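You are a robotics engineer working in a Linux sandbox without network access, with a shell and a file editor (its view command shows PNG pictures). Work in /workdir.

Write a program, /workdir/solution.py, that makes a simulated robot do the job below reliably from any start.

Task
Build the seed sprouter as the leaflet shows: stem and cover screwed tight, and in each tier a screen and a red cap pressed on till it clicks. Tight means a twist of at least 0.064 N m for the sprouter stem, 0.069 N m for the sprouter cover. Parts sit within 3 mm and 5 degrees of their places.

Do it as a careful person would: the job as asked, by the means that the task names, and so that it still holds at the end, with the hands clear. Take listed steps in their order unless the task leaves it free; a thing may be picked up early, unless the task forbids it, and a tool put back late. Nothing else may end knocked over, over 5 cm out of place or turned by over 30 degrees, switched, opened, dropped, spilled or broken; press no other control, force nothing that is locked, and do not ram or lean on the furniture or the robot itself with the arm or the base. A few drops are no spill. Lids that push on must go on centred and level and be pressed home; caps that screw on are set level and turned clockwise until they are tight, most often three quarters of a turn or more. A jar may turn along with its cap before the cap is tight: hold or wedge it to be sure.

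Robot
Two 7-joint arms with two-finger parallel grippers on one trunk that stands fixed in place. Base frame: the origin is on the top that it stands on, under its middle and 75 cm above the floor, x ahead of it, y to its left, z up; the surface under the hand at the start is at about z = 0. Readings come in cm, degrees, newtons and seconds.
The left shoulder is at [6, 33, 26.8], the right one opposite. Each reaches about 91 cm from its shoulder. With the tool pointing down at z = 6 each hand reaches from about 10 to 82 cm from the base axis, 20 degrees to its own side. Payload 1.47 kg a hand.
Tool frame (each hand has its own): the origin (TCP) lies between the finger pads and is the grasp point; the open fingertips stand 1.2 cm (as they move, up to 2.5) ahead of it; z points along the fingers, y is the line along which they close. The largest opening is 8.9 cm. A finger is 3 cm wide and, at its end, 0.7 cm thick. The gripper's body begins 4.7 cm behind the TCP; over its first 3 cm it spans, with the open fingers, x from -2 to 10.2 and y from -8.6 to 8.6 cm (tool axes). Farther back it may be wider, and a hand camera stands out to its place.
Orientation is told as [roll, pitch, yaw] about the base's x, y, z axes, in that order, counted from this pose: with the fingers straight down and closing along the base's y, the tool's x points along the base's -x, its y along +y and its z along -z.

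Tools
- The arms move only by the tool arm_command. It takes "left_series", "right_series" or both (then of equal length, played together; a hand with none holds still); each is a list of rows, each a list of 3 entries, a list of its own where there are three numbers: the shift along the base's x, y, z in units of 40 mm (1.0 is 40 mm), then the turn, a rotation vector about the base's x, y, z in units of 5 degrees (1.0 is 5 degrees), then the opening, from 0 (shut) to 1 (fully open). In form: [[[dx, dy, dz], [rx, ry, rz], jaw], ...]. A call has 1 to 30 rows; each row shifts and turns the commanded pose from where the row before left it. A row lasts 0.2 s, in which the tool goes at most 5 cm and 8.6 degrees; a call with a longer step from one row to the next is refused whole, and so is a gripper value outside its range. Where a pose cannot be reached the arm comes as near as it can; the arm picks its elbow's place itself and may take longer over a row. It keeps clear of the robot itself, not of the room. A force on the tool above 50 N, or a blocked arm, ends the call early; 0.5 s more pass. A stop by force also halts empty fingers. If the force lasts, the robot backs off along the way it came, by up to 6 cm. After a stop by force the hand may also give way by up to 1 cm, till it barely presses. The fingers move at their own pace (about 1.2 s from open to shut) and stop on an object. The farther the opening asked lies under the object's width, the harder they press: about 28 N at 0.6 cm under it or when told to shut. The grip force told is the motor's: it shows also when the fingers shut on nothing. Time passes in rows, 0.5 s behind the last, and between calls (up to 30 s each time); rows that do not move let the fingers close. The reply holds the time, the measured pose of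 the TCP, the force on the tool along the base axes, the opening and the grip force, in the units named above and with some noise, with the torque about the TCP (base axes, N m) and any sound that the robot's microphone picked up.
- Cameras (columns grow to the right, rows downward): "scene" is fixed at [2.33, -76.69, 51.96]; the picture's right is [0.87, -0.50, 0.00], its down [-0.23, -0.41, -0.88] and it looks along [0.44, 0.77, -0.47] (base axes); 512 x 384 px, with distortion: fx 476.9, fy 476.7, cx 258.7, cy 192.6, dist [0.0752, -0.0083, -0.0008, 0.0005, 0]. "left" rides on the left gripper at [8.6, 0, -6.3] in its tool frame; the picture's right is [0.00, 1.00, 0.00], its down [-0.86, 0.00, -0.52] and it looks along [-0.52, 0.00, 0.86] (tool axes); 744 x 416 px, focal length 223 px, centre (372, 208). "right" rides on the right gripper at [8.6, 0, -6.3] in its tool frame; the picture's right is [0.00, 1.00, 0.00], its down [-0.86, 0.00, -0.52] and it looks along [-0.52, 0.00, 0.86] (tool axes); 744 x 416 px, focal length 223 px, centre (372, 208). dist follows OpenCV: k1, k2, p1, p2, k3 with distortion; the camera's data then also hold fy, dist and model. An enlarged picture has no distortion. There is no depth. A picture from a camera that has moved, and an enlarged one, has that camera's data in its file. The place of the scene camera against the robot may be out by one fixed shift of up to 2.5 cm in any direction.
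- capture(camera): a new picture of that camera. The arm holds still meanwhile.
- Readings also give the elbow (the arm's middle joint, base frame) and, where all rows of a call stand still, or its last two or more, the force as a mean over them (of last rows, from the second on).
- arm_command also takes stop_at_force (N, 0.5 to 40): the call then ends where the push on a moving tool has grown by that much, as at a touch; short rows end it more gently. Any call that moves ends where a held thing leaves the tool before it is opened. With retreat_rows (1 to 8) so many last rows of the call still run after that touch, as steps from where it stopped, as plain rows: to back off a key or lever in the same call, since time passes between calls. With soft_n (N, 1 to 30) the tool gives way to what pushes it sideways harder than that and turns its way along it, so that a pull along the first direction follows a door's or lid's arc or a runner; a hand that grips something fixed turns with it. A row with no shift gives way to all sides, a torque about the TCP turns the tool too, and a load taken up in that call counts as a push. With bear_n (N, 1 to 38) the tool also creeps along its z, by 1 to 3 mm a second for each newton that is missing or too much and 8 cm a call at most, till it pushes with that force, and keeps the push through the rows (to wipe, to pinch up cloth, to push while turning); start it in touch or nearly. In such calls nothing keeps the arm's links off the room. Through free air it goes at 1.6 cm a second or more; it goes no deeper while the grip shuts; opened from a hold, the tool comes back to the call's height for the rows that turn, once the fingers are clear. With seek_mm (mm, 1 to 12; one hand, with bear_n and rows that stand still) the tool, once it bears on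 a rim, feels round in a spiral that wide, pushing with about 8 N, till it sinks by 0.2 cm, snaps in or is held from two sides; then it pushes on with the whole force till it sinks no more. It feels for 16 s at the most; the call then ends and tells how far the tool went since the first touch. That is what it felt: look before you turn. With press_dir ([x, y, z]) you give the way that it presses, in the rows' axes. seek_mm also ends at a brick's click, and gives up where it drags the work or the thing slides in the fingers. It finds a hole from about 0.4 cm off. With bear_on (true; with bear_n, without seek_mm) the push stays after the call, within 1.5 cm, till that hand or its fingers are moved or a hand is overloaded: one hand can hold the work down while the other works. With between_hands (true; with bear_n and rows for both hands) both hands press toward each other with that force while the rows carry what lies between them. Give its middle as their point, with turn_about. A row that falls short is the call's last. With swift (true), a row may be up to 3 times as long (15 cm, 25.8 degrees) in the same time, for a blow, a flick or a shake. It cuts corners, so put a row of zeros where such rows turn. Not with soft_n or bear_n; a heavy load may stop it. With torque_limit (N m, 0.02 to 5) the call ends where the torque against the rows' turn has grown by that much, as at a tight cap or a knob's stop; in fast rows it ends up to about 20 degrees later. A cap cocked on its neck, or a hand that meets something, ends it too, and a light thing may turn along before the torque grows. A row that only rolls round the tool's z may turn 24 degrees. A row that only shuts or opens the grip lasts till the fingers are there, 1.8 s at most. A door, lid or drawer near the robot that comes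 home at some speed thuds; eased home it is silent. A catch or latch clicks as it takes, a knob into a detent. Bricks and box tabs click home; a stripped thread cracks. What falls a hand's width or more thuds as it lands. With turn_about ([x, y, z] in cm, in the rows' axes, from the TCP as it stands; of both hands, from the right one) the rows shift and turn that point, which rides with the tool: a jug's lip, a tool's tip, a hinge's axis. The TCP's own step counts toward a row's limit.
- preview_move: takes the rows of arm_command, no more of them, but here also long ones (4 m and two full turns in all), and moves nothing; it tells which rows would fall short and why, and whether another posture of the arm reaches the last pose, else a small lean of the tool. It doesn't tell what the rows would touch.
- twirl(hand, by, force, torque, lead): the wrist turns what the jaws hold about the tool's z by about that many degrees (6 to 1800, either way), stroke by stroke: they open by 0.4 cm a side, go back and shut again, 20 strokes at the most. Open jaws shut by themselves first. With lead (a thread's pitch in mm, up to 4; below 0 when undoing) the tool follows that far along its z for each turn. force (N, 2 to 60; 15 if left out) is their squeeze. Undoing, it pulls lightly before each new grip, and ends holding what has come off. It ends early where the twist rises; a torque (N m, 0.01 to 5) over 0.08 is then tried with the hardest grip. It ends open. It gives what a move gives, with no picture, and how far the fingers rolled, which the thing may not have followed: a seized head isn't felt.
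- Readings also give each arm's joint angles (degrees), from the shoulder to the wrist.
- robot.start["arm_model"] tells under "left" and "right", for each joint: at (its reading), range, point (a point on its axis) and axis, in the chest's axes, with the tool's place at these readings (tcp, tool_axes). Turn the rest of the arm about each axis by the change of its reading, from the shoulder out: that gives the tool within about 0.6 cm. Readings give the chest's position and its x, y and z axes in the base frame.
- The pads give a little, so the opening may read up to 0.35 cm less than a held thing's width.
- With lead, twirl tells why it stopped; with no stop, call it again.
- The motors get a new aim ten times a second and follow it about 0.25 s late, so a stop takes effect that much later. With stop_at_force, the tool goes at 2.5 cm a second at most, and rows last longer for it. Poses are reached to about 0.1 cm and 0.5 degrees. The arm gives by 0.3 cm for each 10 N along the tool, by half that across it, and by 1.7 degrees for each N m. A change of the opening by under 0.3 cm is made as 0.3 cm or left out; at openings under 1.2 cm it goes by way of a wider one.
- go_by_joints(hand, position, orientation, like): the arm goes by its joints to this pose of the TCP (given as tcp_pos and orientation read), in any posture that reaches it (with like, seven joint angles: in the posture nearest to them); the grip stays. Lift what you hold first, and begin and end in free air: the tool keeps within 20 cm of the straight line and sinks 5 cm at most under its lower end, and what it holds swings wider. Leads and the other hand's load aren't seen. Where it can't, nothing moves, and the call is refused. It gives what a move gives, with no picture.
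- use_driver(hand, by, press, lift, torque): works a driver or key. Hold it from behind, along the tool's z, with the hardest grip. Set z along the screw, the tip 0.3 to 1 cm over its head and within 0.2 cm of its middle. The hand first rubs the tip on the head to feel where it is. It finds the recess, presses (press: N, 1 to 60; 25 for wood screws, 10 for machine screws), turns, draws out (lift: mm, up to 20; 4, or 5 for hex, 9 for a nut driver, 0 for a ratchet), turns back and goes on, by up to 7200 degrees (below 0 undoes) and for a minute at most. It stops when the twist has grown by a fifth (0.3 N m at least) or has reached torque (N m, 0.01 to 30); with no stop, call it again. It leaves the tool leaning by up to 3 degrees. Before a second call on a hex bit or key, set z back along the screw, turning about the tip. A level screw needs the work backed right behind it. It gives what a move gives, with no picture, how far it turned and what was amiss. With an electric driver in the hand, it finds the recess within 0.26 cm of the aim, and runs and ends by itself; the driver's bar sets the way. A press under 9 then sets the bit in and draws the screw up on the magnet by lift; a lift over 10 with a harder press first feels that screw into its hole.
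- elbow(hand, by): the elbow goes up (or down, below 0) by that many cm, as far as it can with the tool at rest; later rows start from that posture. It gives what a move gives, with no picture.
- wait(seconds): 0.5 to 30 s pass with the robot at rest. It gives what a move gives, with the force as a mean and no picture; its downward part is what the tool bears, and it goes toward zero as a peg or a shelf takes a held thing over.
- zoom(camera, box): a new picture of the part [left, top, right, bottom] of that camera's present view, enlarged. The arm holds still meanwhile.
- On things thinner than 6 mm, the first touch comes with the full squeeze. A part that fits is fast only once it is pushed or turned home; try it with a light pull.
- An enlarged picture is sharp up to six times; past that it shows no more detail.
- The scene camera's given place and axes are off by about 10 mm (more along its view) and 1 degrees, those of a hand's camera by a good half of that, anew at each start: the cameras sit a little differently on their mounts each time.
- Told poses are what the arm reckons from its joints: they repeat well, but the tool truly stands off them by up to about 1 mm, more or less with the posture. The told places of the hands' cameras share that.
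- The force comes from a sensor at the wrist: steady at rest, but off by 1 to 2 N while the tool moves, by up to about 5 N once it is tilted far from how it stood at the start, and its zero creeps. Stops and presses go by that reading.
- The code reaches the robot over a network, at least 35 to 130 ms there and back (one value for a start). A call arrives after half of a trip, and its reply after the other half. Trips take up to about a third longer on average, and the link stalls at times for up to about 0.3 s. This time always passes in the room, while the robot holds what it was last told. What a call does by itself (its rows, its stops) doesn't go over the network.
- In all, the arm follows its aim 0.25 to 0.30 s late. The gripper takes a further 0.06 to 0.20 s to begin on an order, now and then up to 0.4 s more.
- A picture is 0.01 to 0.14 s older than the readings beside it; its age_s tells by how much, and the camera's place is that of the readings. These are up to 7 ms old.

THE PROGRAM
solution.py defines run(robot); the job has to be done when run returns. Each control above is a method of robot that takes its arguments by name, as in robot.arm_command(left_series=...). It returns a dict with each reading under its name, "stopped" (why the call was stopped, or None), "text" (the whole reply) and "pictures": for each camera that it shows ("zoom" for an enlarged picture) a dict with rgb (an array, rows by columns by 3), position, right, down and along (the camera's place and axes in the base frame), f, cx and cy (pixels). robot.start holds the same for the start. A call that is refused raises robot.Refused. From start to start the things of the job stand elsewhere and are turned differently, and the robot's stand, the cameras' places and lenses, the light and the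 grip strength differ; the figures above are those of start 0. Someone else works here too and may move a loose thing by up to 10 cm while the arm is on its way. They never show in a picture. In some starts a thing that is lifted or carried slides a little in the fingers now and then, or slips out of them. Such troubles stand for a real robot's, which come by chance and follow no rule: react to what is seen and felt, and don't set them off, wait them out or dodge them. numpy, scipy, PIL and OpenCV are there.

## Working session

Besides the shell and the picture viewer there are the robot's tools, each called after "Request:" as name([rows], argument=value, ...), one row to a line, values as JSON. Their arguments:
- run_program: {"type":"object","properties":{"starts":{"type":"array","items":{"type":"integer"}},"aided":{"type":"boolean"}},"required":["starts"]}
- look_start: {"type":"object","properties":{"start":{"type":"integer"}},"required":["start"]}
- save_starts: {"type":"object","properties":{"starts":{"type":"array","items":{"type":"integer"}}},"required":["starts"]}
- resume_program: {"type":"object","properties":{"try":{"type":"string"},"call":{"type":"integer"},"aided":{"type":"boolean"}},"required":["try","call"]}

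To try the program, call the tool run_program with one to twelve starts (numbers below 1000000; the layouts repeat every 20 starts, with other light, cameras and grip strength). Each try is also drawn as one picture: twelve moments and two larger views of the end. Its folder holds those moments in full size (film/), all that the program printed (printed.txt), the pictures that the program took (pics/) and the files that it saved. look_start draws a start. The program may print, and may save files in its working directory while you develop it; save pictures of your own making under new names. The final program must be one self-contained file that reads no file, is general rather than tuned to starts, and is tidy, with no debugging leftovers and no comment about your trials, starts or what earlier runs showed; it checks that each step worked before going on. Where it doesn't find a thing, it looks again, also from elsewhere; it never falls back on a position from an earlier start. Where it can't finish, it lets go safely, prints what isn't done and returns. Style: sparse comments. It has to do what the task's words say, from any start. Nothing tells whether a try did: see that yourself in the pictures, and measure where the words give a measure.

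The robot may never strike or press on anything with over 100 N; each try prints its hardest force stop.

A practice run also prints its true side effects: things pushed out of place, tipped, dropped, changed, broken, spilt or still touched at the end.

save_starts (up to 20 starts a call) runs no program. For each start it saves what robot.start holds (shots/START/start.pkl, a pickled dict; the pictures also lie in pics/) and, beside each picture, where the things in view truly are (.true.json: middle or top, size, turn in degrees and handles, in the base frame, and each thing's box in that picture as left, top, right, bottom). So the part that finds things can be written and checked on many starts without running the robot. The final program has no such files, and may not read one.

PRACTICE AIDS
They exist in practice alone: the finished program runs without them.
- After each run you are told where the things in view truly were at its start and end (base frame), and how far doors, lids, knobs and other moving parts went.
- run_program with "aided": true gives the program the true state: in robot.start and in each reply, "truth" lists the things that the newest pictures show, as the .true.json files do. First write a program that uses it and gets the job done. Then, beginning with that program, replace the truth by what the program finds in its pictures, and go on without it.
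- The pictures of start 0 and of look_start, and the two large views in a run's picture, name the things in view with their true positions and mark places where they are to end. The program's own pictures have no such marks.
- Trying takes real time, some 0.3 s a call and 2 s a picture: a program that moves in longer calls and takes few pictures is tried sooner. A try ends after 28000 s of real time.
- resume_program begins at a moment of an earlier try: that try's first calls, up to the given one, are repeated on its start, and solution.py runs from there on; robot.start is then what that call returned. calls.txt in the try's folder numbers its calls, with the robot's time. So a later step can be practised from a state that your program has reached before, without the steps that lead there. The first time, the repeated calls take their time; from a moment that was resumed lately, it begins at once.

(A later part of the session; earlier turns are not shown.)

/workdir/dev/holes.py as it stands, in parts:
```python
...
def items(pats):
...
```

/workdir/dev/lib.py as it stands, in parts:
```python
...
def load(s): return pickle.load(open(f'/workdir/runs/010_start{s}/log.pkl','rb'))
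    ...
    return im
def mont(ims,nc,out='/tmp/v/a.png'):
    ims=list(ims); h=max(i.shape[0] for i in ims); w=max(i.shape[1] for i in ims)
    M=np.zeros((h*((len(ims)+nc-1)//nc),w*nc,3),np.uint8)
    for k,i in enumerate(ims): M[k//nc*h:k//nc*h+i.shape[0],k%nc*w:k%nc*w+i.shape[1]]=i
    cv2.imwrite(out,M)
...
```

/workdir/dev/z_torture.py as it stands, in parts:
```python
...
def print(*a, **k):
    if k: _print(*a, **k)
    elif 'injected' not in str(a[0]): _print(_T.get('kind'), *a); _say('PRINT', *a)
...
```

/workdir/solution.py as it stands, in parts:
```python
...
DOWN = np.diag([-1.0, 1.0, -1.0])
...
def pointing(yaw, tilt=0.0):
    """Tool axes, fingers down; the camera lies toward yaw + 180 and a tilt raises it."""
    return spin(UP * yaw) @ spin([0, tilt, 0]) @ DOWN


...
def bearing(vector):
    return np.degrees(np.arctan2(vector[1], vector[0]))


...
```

View /workdir/runs/049_start305/film.png

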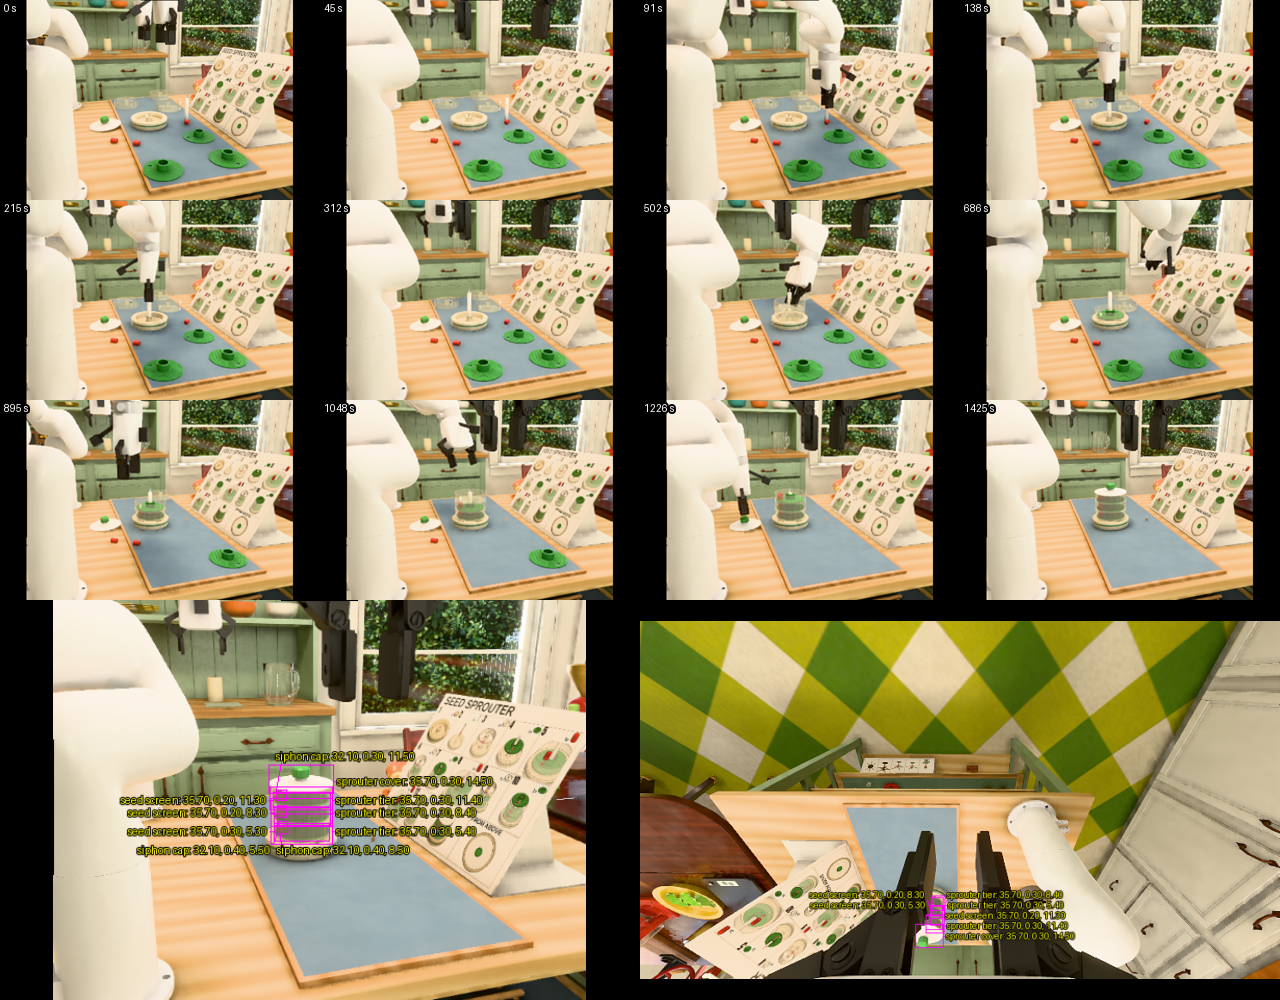

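```bash
cd /workdir; ls runs/049_start305 runs/049_start305/film; cat runs/049_start305/printed.txt; head -5 runs/049_start305/calls.txt | cut -c1-200; python3 -c "
import json;d=json.load(open('shots/5/pics/000_scene.true.json'));print(d.keys());print([ (k,v) for k,v in d.items() if k!='things']);print([t for t in d['things'] if 'base' in t['name'] or 'stem' in t['name']])"
```

```text
runs/049_start305:
calls.txt
film
film.png
pics
printed.txt
solution.py

runs/049_start305/film:
00_0s.png
01_45s.png
02_91s.png
03_138s.png
04_215s.png
05_312s.png
06_502s.png
07_686s.png
08_895s.png
09_1048s.png
10_1226s.png
11_1425s.png
Looking again: stopped in row 5 (left hand): the held thing left the tool; the commanded pose is now the measured one.
Looking again: stopped in row 5 (left hand): the held thing left the tool; the commanded pose is now the measured one.
The tier is not home yet.
Looking again: the left arm fell short of its aim.
The sprouter is built.
1 4.4 s go_by_joints
2 6.8 s go_by_joints
3 6.9 s zoom
4 8.3 s go_by_joints
5 8.4 s zoom
dict_keys(['time_s', 'things'])
[('time_s', 0.0)]
[{'name': 'sprouter stem', 'centre': [49.5, 0.0, 6.0], 'size': [1.4, 1.4, 10.2], 'yaw': -90.0, 'tilt': 0, 'foot_top_z': [0.9, 11.1], 'box': [301, 187, 310, 238]}, {'name': 'sprouter base', 'centre': [35.0, 0.0, 3.0], 'size': [13.0, 12.7, 4.2], 'yaw': -90.0, 'tilt': 0, 'foot_top_z': [0.9, 5.1], 'box': [196, 219, 267, 262]}]
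```

```bash
cd /workdir && grep -h "YAWS after" runs/04[34]_start*/dev.txt runs/03[0-9]_start*/dev.txt 2>/dev/null | grep -o "('base', [-0-9.]*" | sort | uniq -c; for s in 220 221 222 224 225; do grep "sight_stack" runs/044_start$s/dev.txt | grep -o "yaw [-0-9.]*" | uniq | tr '\n' ' '; echo; done; sed -n 28,125p runs/049_start303/calls.txt | awk '{printf "%s:%s:%s ", $1,$2,substr($4,1,4)}'; echo; sed -n 28,90p runs/049_start302/calls.txt | awk '{printf "%s:%s:%s ", $1,$2,substr($4,1,4)}'
```

```text
     41 ('base', -90.0
      3 ('base', -91.0
      1 ('base', -92.0
      1 ('base', -94.0
yaw -90.0 
yaw -90.0 
yaw -90.0 
yaw -90.0 
yaw -90.0 
28:49.9:go_b 29:50.0:zoom 30:53.4:go_b 31:53.5:zoom 32:55.4:go_b 33:55.5:zoom 34:58.0:go_b 35:58.1:zoom 36:70.3:go_b 37:70.4:zoom 38:72.1:go_b 39:73.7:arm_ 40:77.6:arm_ 41:77.7:zoom 42:78.9:arm_ 43:83.9:arm_ 44:85.5:arm_ 45:87.1:arm_ 46:89.0:arm_ 47:90.9:go_b 48:94.7:arm_ 49:94.8:zoom 50:95.0:zoom 51:96.2:arm_ 52:101.7:arm_ 53:110.6:arm_ 54:112.2:arm_ 55:113.3:arm_ 56:117.1:arm_ 57:118.7:arm_ 58:126.5:arm_ 59:128.2:arm_ 60:129.2:arm_ 61:132.7:arm_ 62:134.1:arm_ 63:144.4:arm_ 64:146.0:arm_ 65:147.1:arm_ 66:150.6:arm_ 67:152.0:arm_ 68:162.7:arm_ 69:164.3:arm_ 70:165.4:arm_ 71:168.8:arm_ 72:170.3:arm_ 73:174.3:arm_ 74:175.5:arm_ 75:176.6:arm_ 76:179.0:arm_ 77:180.7:arm_ 78:182.1:arm_ 79:183.6:arm_ 80:185.0:arm_ 81:186.5:arm_ 82:187.9:arm_ 83:189.4:arm_ 84:190.8:arm_ 85:192.3:arm_ 86:193.8:arm_ 87:195.2:arm_ 88:196.7:arm_ 89:198.1:arm_ 90:199.8:arm_ 91:201.4:arm_ 92:203.1:arm_ 93:206.9:go_b 94:208.8:arm_ 95:208.8:zoom 96:209.1:zoom 97:213.1:go_b 98:213.2:zoom 99:215.4:go_b 100:215.5:zoom 101:219.1:go_b 102:221.5:go_b 103:221.6:zoom 104:223.8:go_b 105:223.9:zoom 106:243.2:go_b 107:243.3:zoom 108:243.5:zoom 109:247.1:go_b 110:249.9:go_b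 111:250.0:zoom 112:254.0:go_b 113:255.7:arm_ 114:262.7:arm_ 115:262.8:zoom 116:265.2:arm_ 117:266.8:arm_ 118:268.4:go_b 119:268.4:zoom 120:270.6:go_b 121:270.7:zoom 122:274.4:go_b 123:276.7:go_b 124:276.8:zoom 125:279.1:go_b 
28:52.6:go_b 29:52.8:zoom 30:56.2:go_b 31:56.4:zoom 32:58.4:go_b 33:58.5:zoom 34:61.1:go_b 35:61.2:zoom 36:75.6:go_b 37:78.9:go_b 38:79.0:zoom 39:81.5:go_b 40:83.4:arm_ 41:87.3:arm_ 42:87.5:zoom 43:88.6:arm_ 44:93.7:arm_ 45:95.2:arm_ 46:96.8:arm_ 47:98.7:arm_ 48:100.6:go_b 49:104.5:arm_ 50:104.6:zoom 51:104.9:zoom 52:106.0:arm_ 53:111.6:arm_ 54:113.9:arm_ 55:115.6:arm_ 56:116.7:arm_ 57:120.5:arm_ 58:122.0:arm_ 59:131.5:arm_ 60:133.1:arm_ 61:134.2:arm_ 62:137.7:arm_ 63:139.2:arm_ 64:142.3:arm_ 65:143.8:arm_ 66:144.8:arm_ 67:146.7:arm_ 68:148.2:arm_ 69:149.6:arm_ 70:151.1:arm_ 71:152.6:arm_ 72:154.1:arm_ 73:162.7:arm_ 74:164.4:arm_ 75:165.5:arm_ 76:169.2:arm_ 77:170.6:arm_ 78:179.3:arm_ 79:181.0:arm_ 80:182.1:arm_ 81:185.5:arm_ 82:186.8:arm_ 83:194.8:arm_ 84:196.1:arm_ 85:197.1:arm_ 86:200.6:arm_ 87:202.1:arm_ 88:203.5:arm_ 89:205.0:arm_ 90:206.5:arm_ 
```

Request:
run_program(starts=[310,311,312,313,314,315,316,317,318,319])

```text
start 310: the program ran to its end; ended at 1132 s after 522 calls; force stops 0; side effects: none; picture: runs/050_start310/film.png
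truly, at the start (base frame, cm): sprouter tier middle [47.4, 18.0, 2.4], turned -65.0 degrees; seed screen middle [47.5, -15.0, 2.0], turned -90.0 degrees; sprouter tier middle [54.1, 34.6, 2.4], turned 9.0 degrees; seed screen middle [47.5, -28.5, 2.0], turned -90.0 degrees; sprouter tier middle [33.0, 30.0, 2.4], turned -90.0 degrees; seed screen middle [31.1, -29.7, 2.0], turned -5.0 degrees; sprouter stem middle [49.5, 0.0, 6.0], turned -90.0 degrees; siphon cap middle [25.1, -21.8, 1.7], turned 141.0 degrees; siphon cap middle [25.2, -0.9, 1.7], turned 136.0 degrees; siphon cap middle [36.2, -12.5, 1.7], turned -174.0 degrees; sprouter cover middle [32.5, 15.5, 2.5], turned -90.0 degrees; sprouter work board middle [40.0, 0.0, 1.1], turned -90.0 degrees; sprouter base middle [35.0, 0.0, 3.0], turned -90.0 degrees; sprouter leaflet middle [68.2, -4.4, 13.3], turned -88.0 degrees; orange t-shirt middle [73.6, 29.3, 3.2], its own corners (two of the hem, then the upper outer ends) [[75.0, 21.1, 0.2], [73.2, 27.9, 0.2], [83.9, 33.9, 0.1], [66.1, 23.6, 0.1]], the middle of its top edge [76.1, 37.0, 0.6], 19% lying open
truly, at the end (base frame, cm): sprouter tier middle [35.2, -0.3, 5.4], turned -88.0 degrees; seed screen middle [35.2, -0.3, 5.3], turned -87.0 degrees; sprouter tier middle [35.3, -0.3, 11.4], turned -88.0 degrees; seed screen middle [35.3, -0.3, 8.3], turned -90.0 degrees; sprouter tier middle [35.3, -0.3, 8.4], turned -90.0 degrees; seed screen middle [35.4, -0.3, 11.3], turned -88.0 degrees; sprouter stem middle [35.3, -0.3, 9.0], turned -49.0 degrees; siphon cap middle [31.7, -0.4, 11.5], turned -14.0 degrees; siphon cap middle [31.6, -0.5, 5.5], turned -17.0 degrees; siphon cap middle [31.7, -0.3, 8.5], turned -12.0 degrees; sprouter cover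 middle [35.3, -0.3, 14.5], turned -52.0 degrees
Looking again: no loose screen was found.
Looking again: the cap is not where it was expected.
The sprouter is built.

start 311: the program ran to its end; ended at 1143 s after 506 calls; force stops 0; side effects: none; picture: runs/050_start311/film.png
truly, at the start (base frame, cm): sprouter tier middle [47.5, 15.5, 2.4], turned -90.0 degrees; seed screen middle [49.1, -8.0, 2.0], turned 10.0 degrees; sprouter tier middle [42.9, 31.1, 2.4], turned 37.0 degrees; seed screen middle [49.8, -27.6, 2.0], turned -82.0 degrees; sprouter tier middle [24.8, 30.7, 2.4], turned -98.0 degrees; seed screen middle [28.9, -27.9, 2.0], turned 106.0 degrees; sprouter stem middle [49.5, 0.0, 6.0], turned -90.0 degrees; siphon cap middle [23.0, -3.4, 0.8], turned -132.0 degrees; siphon cap middle [26.4, -12.1, 1.7], turned 92.0 degrees; siphon cap middle [37.5, -15.1, 1.7], turned 120.0 degrees; sprouter cover middle [33.3, 14.4, 2.5], turned -169.0 degrees; sprouter base middle [35.0, 0.0, 3.0], turned -90.0 degrees; sprouter work board middle [40.0, 0.0, 1.1], turned -90.0 degrees; sprouter leaflet middle [69.7, -4.3, 13.3], turned -93.0 degrees
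truly, at the end (base frame, cm): sprouter tier middle [35.2, 0.0, 5.4], turned -89.0 degrees; seed screen middle [35.1, -0.1, 5.3], turned -89.0 degrees; sprouter tier middle [35.1, 0.0, 8.4], turned -89.0 degrees; seed screen middle [35.2, 0.0, 11.3], turned -91.0 degrees; sprouter tier middle [35.2, 0.0, 11.4], turned -92.0 degrees; seed screen middle [35.1, 0.1, 8.3], turned -89.0 degrees; sprouter stem middle [35.2, 0.0, 9.0], turned -132.0 degrees; siphon cap middle [31.6, -0.1, 5.5], turned 24.0 degrees; siphon cap middle [31.6, 0.1, 11.5], turned -16.0 degrees; siphon cap middle [31.5, 0.0, 8.5], turned 24.0 degrees; sprouter cover middle [35.2, 0.0, 14.5], turned -152.0 degrees
The cap is not home yet.
The sprouter is built.

start 312: the program ran to its end; ended at 1062 s after 478 calls; force stops 0; side effects: none; picture: runs/050_start312/film.png
truly, at the start (base frame, cm): sprouter tier middle [45.2, 17.4, 2.4], turned 86.0 degrees; seed screen middle [47.5, -15.0, 2.0], turned -90.0 degrees; sprouter tier middle [55.9, 32.5, 2.3], turned 77.0 degrees; seed screen middle [47.5, -28.5, 2.0], turned -90.0 degrees; sprouter tier middle [28.9, 33.1, 2.4], turned -23.0 degrees; seed screen middle [26.7, -16.2, 2.0], turned -83.0 degrees; sprouter stem middle [49.5, 0.0, 6.0], turned -90.0 degrees; siphon cap middle [25.4, -26.1, 1.7], turned 152.0 degrees; siphon cap middle [22.2, -1.2, 0.8], turned 103.0 degrees; siphon cap middle [38.7, -15.2, 1.7], turned 99.0 degrees; sprouter cover middle [22.7, 14.6, 2.2], turned 166.0 degrees; sprouter base middle [35.0, 0.0, 3.0], turned -90.0 degrees; sprouter work board middle [40.0, 0.0, 1.1], turned -90.0 degrees; sprouter leaflet middle [70.7, -4.2, 13.3], turned -93.0 degrees
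truly, at the end (base frame, cm): sprouter tier middle [35.2, -0.1, 5.4], turned -88.0 degrees; seed screen middle [35.1, -0.1, 8.3], turned -89.0 degrees; sprouter tier middle [35.2, 0.0, 11.4], turned -91.0 degrees; seed screen middle [35.2, -0.1, 11.3], turned -90.0 degrees; sprouter tier middle [35.2, 0.0, 8.4], turned -89.0 degrees; seed screen middle [35.3, -0.1, 5.3], turned -89.0 degrees; sprouter stem middle [35.2, 0.0, 9.0], turned -132.0 degrees; siphon cap middle [31.6, -0.2, 5.5], turned 1.0 degrees; siphon cap middle [31.7, -0.1, 8.5], turned -8.0 degrees; sprouter cover middle [35.2, 0.0, 14.5], turned 162.0 degrees
The sprouter is built.

start 313: the program ran to its end; ended at 1173 s after 529 calls; force stops 0; side effects: none; picture: runs/050_start313/film.png
truly, at the start (base frame, cm): sprouter tier middle [47.5, 15.5, 2.4], turned -90.0 degrees; seed screen middle [47.5, -15.0, 2.0], turned -90.0 degrees; sprouter tier middle [50.4, 33.1, 2.4], turned 71.0 degrees; seed screen middle [44.6, -30.1, 2.0], turned 28.0 degrees; sprouter tier middle [27.4, 31.0, 2.4], turned -146.0 degrees; seed screen middle [21.4, -15.2, 1.6], turned 88.0 degrees; sprouter stem middle [49.5, 0.0, 6.0], turned -90.0 degrees; siphon cap middle [20.0, -30.1, 0.8], turned -8.0 degrees; siphon cap middle [21.3, -5.1, 0.8], turned 106.0 degrees; siphon cap middle [53.1, -7.5, 1.7], turned 100.0 degrees; sprouter cover middle [32.5, 15.5, 2.5], turned -90.0 degrees; sprouter work board middle [40.0, 0.0, 1.1], turned -90.0 degrees; sprouter base middle [35.0, 0.0, 3.0], turned -90.0 degrees; sprouter leaflet middle [67.5, -4.0, 13.3], turned -90.0 degrees; orange t-shirt middle [73.6, 29.3, 3.2], its own corners (two of the hem, then the upper outer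 ends) [[75.0, 21.1, 0.2], [73.2, 27.9, 0.2], [83.9, 33.9, 0.1], [66.1, 23.6, 0.1]], the middle of its top edge [76.1, 37.0, 0.6], 19% lying open
truly, at the end (base frame, cm): sprouter tier middle [35.1, -0.3, 5.4], turned -90.0 degrees; seed screen middle [35.1, -0.2, 5.3], turned -89.0 degrees; sprouter tier middle [35.2, -0.1, 11.4], turned -89.0 degrees; seed screen middle [35.2, -0.2, 11.3], turned -89.0 degrees; sprouter tier middle [35.1, -0.1, 8.4], turned -90.0 degrees; seed screen middle [35.1, -0.2, 8.3], turned -91.0 degrees; sprouter stem middle [35.1, -0.2, 9.0], turned -49.0 degrees; siphon cap middle [31.5, -0.2, 8.5], turned 11.0 degrees; sprouter cover middle [35.1, -0.2, 14.5], turned -104.0 degrees
Looking again: the screen is not where it was expected.
The sprouter is built.

start 314: the program ran to its end; ended at 1310 s after 617 calls; force stops 0; side effects: none; picture: runs/050_start314/film.png
truly, at the start (base frame, cm): sprouter tier middle [47.5, 15.5, 2.4], turned -90.0 degrees; seed screen middle [47.5, -15.0, 2.0], turned -90.0 degrees; sprouter tier middle [47.5, 30.0, 2.4], turned -90.0 degrees; seed screen middle [45.9, -32.0, 2.0], turned -3.0 degrees; sprouter tier middle [32.0, 31.9, 2.4], turned 51.0 degrees; seed screen middle [26.2, -29.0, 2.0], turned 65.0 degrees; sprouter stem middle [49.5, 0.0, 6.0], turned -90.0 degrees; siphon cap middle [21.4, -10.9, 0.8], turned 77.0 degrees; siphon cap middle [21.1, -1.6, 0.8], turned -94.0 degrees; siphon cap middle [38.7, -20.1, 1.7], turned 117.0 degrees; sprouter cover middle [32.5, 15.5, 2.5], turned -90.0 degrees; sprouter work board middle [40.0, 0.0, 1.1], turned -90.0 degrees; sprouter base middle [35.0, 0.0, 3.0], turned -90.0 degrees; sprouter leaflet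 middle [67.3, -4.2, 13.3], turned -89.0 degrees; orange t-shirt middle [73.6, 29.3, 3.2], its own corners (two of the hem, then the upper outer ends) [[75.0, 21.1, 0.2], [73.2, 27.9, 0.2], [83.9, 33.9, 0.1], [66.1, 23.6, 0.1]], the middle of its top edge [76.1, 37.0, 0.6], 19% lying open
truly, at the end (base frame, cm): sprouter tier middle [35.2, -0.3, 5.4], turned -89.0 degrees; seed screen middle [35.3, -0.4, 5.3], turned -88.0 degrees; sprouter tier middle [35.3, -0.3, 11.4], turned -90.0 degrees; seed screen middle [35.3, -0.2, 11.3], turned -88.0 degrees; sprouter tier middle [35.3, -0.3, 8.4], turned -90.0 degrees; seed screen middle [35.4, -0.4, 8.3], turned -91.0 degrees; sprouter stem middle [35.3, -0.3, 9.0], turned -49.0 degrees; siphon cap middle [31.7, -0.3, 8.5], turned 155.0 degrees; siphon cap middle [31.6, -0.4, 5.5], turned 1.0 degrees; siphon cap middle [31.7, -0.3, 11.5], turned -10.0 degrees; sprouter cover middle [35.3, -0.3, 14.5], turned -79.0 degrees
Looking again: the cap does not go into its place.
The sprouter is built.

start 315: the program ran to its end; ended at 1097 s after 497 calls; force stops 0; side effects: none; picture: runs/050_start315/film.png
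truly, at the start (base frame, cm): sprouter tier middle [45.7, 15.2, 2.4], turned -96.0 degrees; seed screen middle [50.5, -16.0, 2.0], turned 0.0 degrees; sprouter tier middle [44.0, 31.2, 2.4], turned 147.0 degrees; seed screen middle [44.2, -28.1, 2.0], turned 3.0 degrees; sprouter tier middle [28.9, 32.3, 2.4], turned -88.0 degrees; seed screen middle [26.2, -31.7, 2.0], turned -84.0 degrees; sprouter stem middle [49.5, 0.0, 6.0], turned -90.0 degrees; siphon cap middle [25.1, -1.6, 1.7], turned 164.0 degrees; siphon cap middle [29.5, -23.8, 1.7], turned 32.0 degrees; siphon cap middle [54.7, -23.6, 1.7], turned -29.0 degrees; sprouter cover middle [25.2, 16.8, 2.5], turned -126.0 degrees; sprouter base middle [35.0, 0.0, 3.0], turned -90.0 degrees; sprouter work board middle [40.0, 0.0, 1.1], turned -90.0 degrees; orange t-shirt middle [73.6, 29.3, 3.2], its own corners (two of the hem, then the upper outer ends) [[75.0, 21.1, 0.2], [73.2, 27.9, 0.2], [83.9, 33.9, 0.1], [66.1, 23.6, 0.1]], the middle of its top edge [76.1, 37.0, 0.6], 19% lying open; sprouter leaflet middle [67.6, -4.3, 13.3], turned -90.0 degrees
truly, at the end (base frame, cm): sprouter tier middle [35.1, -0.1, 5.4], turned -90.0 degrees; seed screen middle [35.2, -0.1, 5.3], turned -90.0 degrees; sprouter tier middle [35.2, -0.1, 8.4], turned -88.0 degrees; seed screen middle [35.2, -0.2, 8.3], turned -88.0 degrees; sprouter tier middle [35.1, -0.2, 11.4], turned -91.0 degrees; seed screen middle [35.1, -0.1, 11.3], turned -90.0 degrees; sprouter stem middle [35.1, -0.1, 9.0], turned -49.0 degrees; siphon cap middle [31.5, -0.1, 5.5], turned 26.0 degrees; siphon cap middle [31.6, -0.3, 8.5], turned -8.0 degrees; siphon cap middle [31.5, -0.1, 11.5], turned -10.0 degrees; sprouter cover middle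 [35.1, -0.1, 14.5], turned -97.0 degrees
The sprouter is built.

start 316: the program ran to its end; ended at 1231 s after 528 calls; force stops 0; side effects: none; picture: runs/050_start316/film.png
truly, at the start (base frame, cm): sprouter tier middle [44.3, 17.9, 2.4], turned 88.0 degrees; seed screen middle [47.5, -15.0, 2.0], turned -90.0 degrees; sprouter tier middle [55.3, 34.4, 2.4], turned -63.0 degrees; seed screen middle [50.9, -26.8, 2.0], turned 82.0 degrees; sprouter tier middle [28.9, 32.5, 2.4], turned 8.0 degrees; seed screen middle [16.8, -23.2, 1.1], turned -179.0 degrees; sprouter stem middle [49.5, 0.0, 6.0], turned -90.0 degrees; siphon cap middle [21.6, -12.1, 0.8], turned -65.0 degrees; siphon cap middle [31.0, -24.9, 1.7], turned 176.0 degrees; siphon cap middle [46.3, -1.4, 1.7], turned 133.0 degrees; sprouter cover middle [29.5, 14.1, 2.5], turned -90.0 degrees; sprouter base middle [35.0, 0.0, 3.0], turned -90.0 degrees; sprouter work board middle [40.0, 0.0, 1.1], turned -90.0 degrees; sprouter leaflet middle [67.5, -4.0, 13.3], turned -90.0 degrees; orange t-shirt middle [73.6, 29.3, 3.2], its own corners (two of the hem, then the upper outer ends) [[75.0, 21.1, 0.2], [73.2, 27.9, 0.2], [83.9, 33.9, 0.1], [66.1, 23.6, 0.1]], the middle of its top edge [76.1, 37.0, 0.6], 19% lying open
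truly, at the end (base frame, cm): sprouter tier middle [35.1, -0.1, 5.4], turned -88.0 degrees; seed screen middle [35.1, -0.2, 5.3], turned -89.0 degrees; sprouter tier middle [35.2, -0.2, 11.4], turned -89.0 degrees; seed screen middle [35.1, -0.2, 11.3], turned -89.0 degrees; sprouter tier middle [35.1, -0.2, 8.4], turned -91.0 degrees; seed screen middle [35.1, -0.2, 8.3], turned -91.0 degrees; sprouter stem middle [35.1, -0.2, 9.0], turned -49.0 degrees; siphon cap middle [31.5, -0.1, 8.5], turned 10.0 degrees; siphon cap middle [31.6, -0.3, 11.5], turned 26.0 degrees; siphon cap middle [31.5, -0.2, 5.5], turned -11.0 degrees; sprouter cover middle [35.1, -0.2, 14.5], turned -51.0 degrees
Looking again: stopped in row 8 (left hand): the held thing left the tool; the commanded pose is now the measured one.
The sprouter is built.

start 317: the program ran to its end; ended at 1177 s after 520 calls; force stops 0; side effects: none; picture: runs/050_start317/film.png
truly, at the start (base frame, cm): sprouter tier middle [49.2, 15.4, 2.4], turned -168.0 degrees; seed screen middle [49.8, -9.9, 2.0], turned 94.0 degrees; sprouter tier middle [54.3, 32.9, 2.4], turned 177.0 degrees; seed screen middle [48.1, -31.5, 2.0], turned 134.0 degrees; sprouter tier middle [34.3, 32.1, 2.4], turned 163.0 degrees; seed screen middle [21.2, -2.8, 1.6], turned -76.0 degrees; sprouter stem middle [49.5, 0.0, 6.0], turned -90.0 degrees; siphon cap middle [32.3, -22.5, 1.7], turned 129.0 degrees; siphon cap middle [21.5, -22.2, 0.8], turned 142.0 degrees; siphon cap middle [41.4, -10.6, 1.7], turned 130.0 degrees; sprouter cover middle [20.6, 16.4, 2.1], turned -173.0 degrees; sprouter leaflet middle [67.5, -4.0, 13.3], turned -90.0 degrees; sprouter base middle [35.0, 0.0, 3.0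], turned -90.0 degrees; sprouter work board middle [40.0, 0.0, 1.1], turned -90.0 degrees
truly, at the end (base frame, cm): sprouter tier middle [35.2, -0.3, 5.4], turned -91.0 degrees; seed screen middle [35.3, -0.3, 8.3], turned -89.0 degrees; sprouter tier middle [35.2, -0.4, 11.4], turned -90.0 degrees; seed screen middle [35.1, -0.4, 11.3], turned -90.0 degrees; sprouter tier middle [35.2, -0.3, 8.4], turned -89.0 degrees; seed screen middle [35.3, -0.3, 5.3], turned -92.0 degrees; sprouter stem middle [35.2, -0.3, 9.0], turned -49.0 degrees; siphon cap middle [31.6, -0.4, 8.5], turned 16.0 degrees; siphon cap middle [31.6, -0.4, 11.5], turned -140.0 degrees; siphon cap middle [31.6, -0.2, 5.5], turned -29.0 degrees; sprouter cover middle [35.2, -0.3, 14.5], turned -142.0 degrees
Looking again: stopped in row 7 (right hand): the held thing left the tool; the commanded pose is now the measured one.
The sprouter is built.

start 318: the program ran to its end; ended at 1130 s after 513 calls; force stops 0; side effects: none; picture: runs/050_start318/film.png
truly, at the start (base frame, cm): sprouter tier middle [47.5, 15.5, 2.4], turned -90.0 degrees; seed screen middle [47.5, -15.0, 2.0], turned -90.0 degrees; sprouter tier middle [52.0, 34.0, 2.4], turned 141.0 degrees; seed screen middle [47.5, -28.5, 2.0], turned -90.0 degrees; sprouter tier middle [35.5, 33.7, 2.4], turned -105.0 degrees; seed screen middle [33.0, -28.5, 2.0], turned -90.0 degrees; sprouter stem middle [49.5, 0.0, 6.0], turned -90.0 degrees; siphon cap middle [23.6, -29.9, 0.8], turned 109.0 degrees; siphon cap middle [26.4, -14.9, 1.7], turned 150.0 degrees; siphon cap middle [39.8, -11.2, 1.7], turned -152.0 degrees; sprouter cover middle [19.8, 6.7, 2.0], turned 3.0 degrees; sprouter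 leaflet middle [67.5, -4.0, 13.3], turned -90.0 degrees; sprouter base middle [35.0, 0.0, 3.0], turned -90.0 degrees; sprouter work board middle [40.0, 0.0, 1.1], turned -90.0 degrees
truly, at the end (base frame, cm): sprouter tier middle [35.3, -0.2, 5.4], turned -89.0 degrees; seed screen middle [35.3, -0.2, 5.3], turned -88.0 degrees; sprouter tier middle [35.3, -0.1, 11.4], turned -88.0 degrees; seed screen middle [35.3, -0.2, 11.3], turned -89.0 degrees; sprouter tier middle [35.3, -0.1, 8.4], turned -92.0 degrees; seed screen middle [35.3, -0.1, 8.3], turned -91.0 degrees; sprouter stem middle [35.2, -0.1, 9.0], turned -132.0 degrees; siphon cap middle [31.7, -0.3, 5.5], turned -13.0 degrees; sprouter cover middle [35.2, -0.1, 14.5], turned 16.0 degrees
The sprouter is built.

start 319: the program ran to its end; ended at 1202 s after 539 calls; force stops 0; side effects: none; picture: runs/050_start319/film.png
truly, at the start (base frame, cm): sprouter tier middle [47.5, 15.5, 2.4], turned -90.0 degrees; seed screen middle [48.8, -7.8, 2.0], turned 91.0 degrees; sprouter tier middle [47.5, 30.0, 2.4], turned -90.0 degrees; seed screen middle [44.8, -31.3, 2.0], turned 92.0 degrees; sprouter tier middle [25.8, 28.2, 2.4], turned -176.0 degrees; seed screen middle [33.0, -28.5, 2.0], turned -90.0 degrees; sprouter stem middle [49.5, 0.0, 6.0], turned -90.0 degrees; siphon cap middle [32.5, -14.9, 1.7], turned -107.0 degrees; siphon cap middle [21.7, -23.6, 0.8], turned -17.0 degrees; siphon cap middle [36.9, -9.1, 1.7], turned 124.0 degrees; sprouter cover middle [32.5, 15.5, 2.5], turned -90.0 degrees; sprouter base middle [35.0, 0.0, 3.0], turned -90.0 degrees; sprouter work board middle [40.0, 0.0, 1.1], turned -90.0 degrees; sprouter leaflet middle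 [68.5, -4.1, 13.3], turned -93.0 degrees
truly, at the end (base frame, cm): sprouter tier middle [35.2, -0.3, 5.4], turned -89.0 degrees; seed screen middle [35.2, -0.2, 5.3], turned -88.0 degrees; sprouter tier middle [35.1, -0.3, 11.4], turned -91.0 degrees; seed screen middle [35.1, -0.2, 11.3], turned -92.0 degrees; sprouter tier middle [35.2, -0.3, 8.4], turned -90.0 degrees; seed screen middle [35.2, -0.3, 8.3], turned -89.0 degrees; sprouter stem middle [35.1, -0.3, 9.0], turned -45.0 degrees; siphon cap middle [31.6, -0.3, 8.5], turned 9.0 degrees; siphon cap middle [31.5, -0.2, 11.5], turned -26.0 degrees; siphon cap middle [31.6, -0.4, 5.5], turned -12.0 degrees; sprouter cover middle [35.1, -0.3, 14.5], turned 158.0 degrees
Looking again: the screen is not where it was expected.
Looking again: stopped in row 7 (left hand): the held thing left the tool; the commanded pose is now the measured one.
The sprouter is built.
```

```bash
cd /workdir && cat dev/picmap.py | head -30; ls runs/050_start318/pics | tail -8; python3 - <<'E'
import cv2,glob,numpy as np
ims=[]
for r in ('049_start302','049_start304','049_start309','050_start312','050_start313','050_start318'):
    im=cv2.imread(sorted(glob.glob(f'runs/{r}/film/*.png'))[-1]); h,w=im.shape[:2]
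    c=im[int(.3*h):int(.75*h),int(.27*w):int(.6*w)]
    c=cv2.resize(c,(420,430),interpolation=cv2.INTER_CUBIC); cv2.putText(c,r[-3:],(5,20),0,.7,(0,255,255),2); ims.append(c)
cv2.imwrite('/tmp/v/a.png',np.vstack([np.hstack(ims[:3]),np.hstack(ims[3:])]))
E
```

```text
import sys,glob,os
exec(open('/workdir/dev/lib.py').read())
def picmap(run):
    calls=[l.split() for l in open(f'/workdir/runs/{run}/calls.txt')]
    z=[int(c[0]) for c in calls if c[3]=='zoom']; p=sorted(glob.glob(f'/workdir/runs/{run}/pics/*_zoom.png'),key=lambda f:int(os.path.basename(f).split('_')[0]))
    return calls,dict(zip(z,p))
if __name__=='__main__':
    run,a,b=sys.argv[1],int(sys.argv[2]),int(sys.argv[3])
    calls,m=picmap(run); ims=[]
    print(' '.join(f"{c[0]}:{c[3][0]}{float(c[1])-float(calls[i-1][1]):.1f}" for i,c in enumerate(calls) if a<=int(c[0])<=b))
    for c,f in m.items():
        if a<=c<=b:
            im=cv2.imread(f); k=500/max(im.shape[:2]); im=cv2.resize(im,None,fx=k,fy=k,interpolation=cv2.INTER_AREA); cv2.putText(im,str(c),(4,16),0,.5,(0,255,255),1); ims.append(im)
    mont(ims,3)
import json
def rawview(f,mount,w):
    p=json.load(open(f[:-4]+'.json')); p['rgb']=cv2.imread(f)[...,::-1].copy()
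    R=Rotation.from_matrix(np.transpose([p[a] for a in('right','down','along')])@inv(CAMERA[:3,:3])).as_matrix()
    return View(p,frame(np.array(p['position'])-R@CAMERA[:3,3],R),mount,w)
490_zoom.json
490_zoom.png
498_zoom.json
498_zoom.png
500_zoom.json
500_zoom.png
567_zoom.json
567_zoom.png
```

View /tmp/v/a.png

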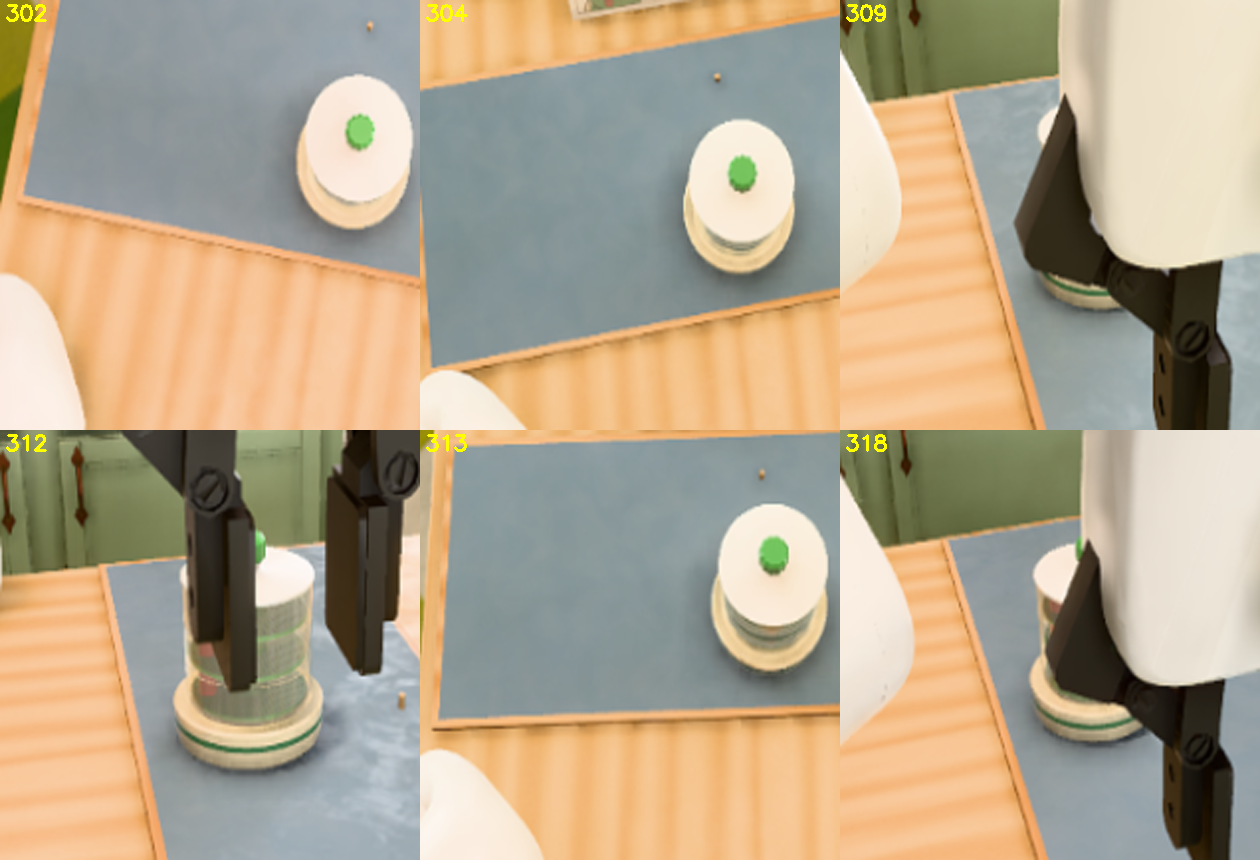

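```bash
cd /workdir && cp solution.py dev/final_049.py && cat >> solution.py <<'E'


def run(robot):
    seen = {}
    for y in (-12, -5):
        axes = pointing(bearing(np.array([14, -y, 0])), -25)
        ang = Rotation.from_matrix(axes @ DOWN).as_euler("xyz", degrees=True)
        try:
            robot.go_by_joints(hand="right", position=[22, y - 4, 30], orientation=ang.tolist())
            robot.arm_command(right_series=[[[0, 0, -0.5], [0, 0, 0], 1]] * 3)
        except robot.Refused as e:
            print(str(e)[:60])
        for t in robot.capture(camera="right").get("truth") or []:
            if "cap" in t["name"] or "base" in t["name"]:
                seen[t["name"], t["centre"][2]] = t["name"], t["centre"], t["yaw"], t["tilt"]
    print(sorted(seen.values()))
E
python3 -c "exec(open('solution.py').read())"; for r in 050_start312 050_start313 050_start318 049_start302 049_start304 049_start309; do tail -1 runs/$r/calls.txt; done
```

```text
478 1062.1 s go_by_joints
528 1173.3 s go_by_joints
513 1129.8 s go_by_joints
532 1198.3 s go_by_joints
543 1189.6 s go_by_joints
498 1112.0 s go_by_joints
```

Request:
resume_program(try="050_start312", call=478, aided=true)

```text
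start 312: the program ran to its end; ended at 1074 s after 6 calls; force stops 0; side effects: none; picture: runs/051_start312/film.png
truly, at the start (base frame, cm): sprouter tier middle [45.2, 17.4, 2.4], turned 86.0 degrees; seed screen middle [47.5, -15.0, 2.0], turned -90.0 degrees; sprouter tier middle [55.9, 32.5, 2.3], turned 77.0 degrees; seed screen middle [47.5, -28.5, 2.0], turned -90.0 degrees; sprouter tier middle [28.9, 33.1, 2.4], turned -23.0 degrees; seed screen middle [26.7, -16.2, 2.0], turned -83.0 degrees; sprouter stem middle [49.5, 0.0, 6.0], turned -90.0 degrees; siphon cap middle [25.4, -26.1, 1.7], turned 152.0 degrees; siphon cap middle [22.2, -1.2, 0.8], turned 103.0 degrees; siphon cap middle [38.7, -15.2, 1.7], turned 99.0 degrees; sprouter cover middle [22.7, 14.6, 2.2], turned 166.0 degrees; sprouter base middle [35.0, 0.0, 3.0], turned -90.0 degrees; sprouter work board middle [40.0, 0.0, 1.1], turned -90.0 degrees; sprouter leaflet middle [70.7, -4.2, 13.3], turned -93.0 degrees
truly, at the end (base frame, cm): sprouter tier middle [35.2, -0.1, 5.4], turned -88.0 degrees; seed screen middle [35.1, -0.1, 8.3], turned -89.0 degrees; sprouter tier middle [35.2, 0.0, 11.4], turned -91.0 degrees; seed screen middle [35.2, -0.1, 11.3], turned -90.0 degrees; sprouter tier middle [35.2, 0.0, 8.4], turned -89.0 degrees; seed screen middle [35.3, -0.1, 5.3], turned -89.0 degrees; sprouter stem middle [35.2, 0.0, 9.0], turned -132.0 degrees; siphon cap middle [31.6, 0.0, 11.5], turned 8.0 degrees; siphon cap middle [31.6, -0.2, 5.5], turned 1.0 degrees; siphon cap middle [31.7, -0.1, 8.5], turned -8.0 degrees; sprouter cover middle [35.2, 0.0, 14.5], turned 162.0 degrees; sprouter base middle [35.2, 0.0, 3.0], turned -90.0 degrees;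 sprouter work board middle [40.0, 0.0, 1.1], turned -90.0 degrees
[('siphon cap', [31.6, -0.2, 5.5], 1.0, 0), ('siphon cap', [31.6, 0.0, 11.5], 8.0, 0), ('siphon cap', [31.7, -0.1, 8.5], -8.0, 0), ('sprouter base', [35.2, 0.0, 3.0], -90.0, 0)]
```

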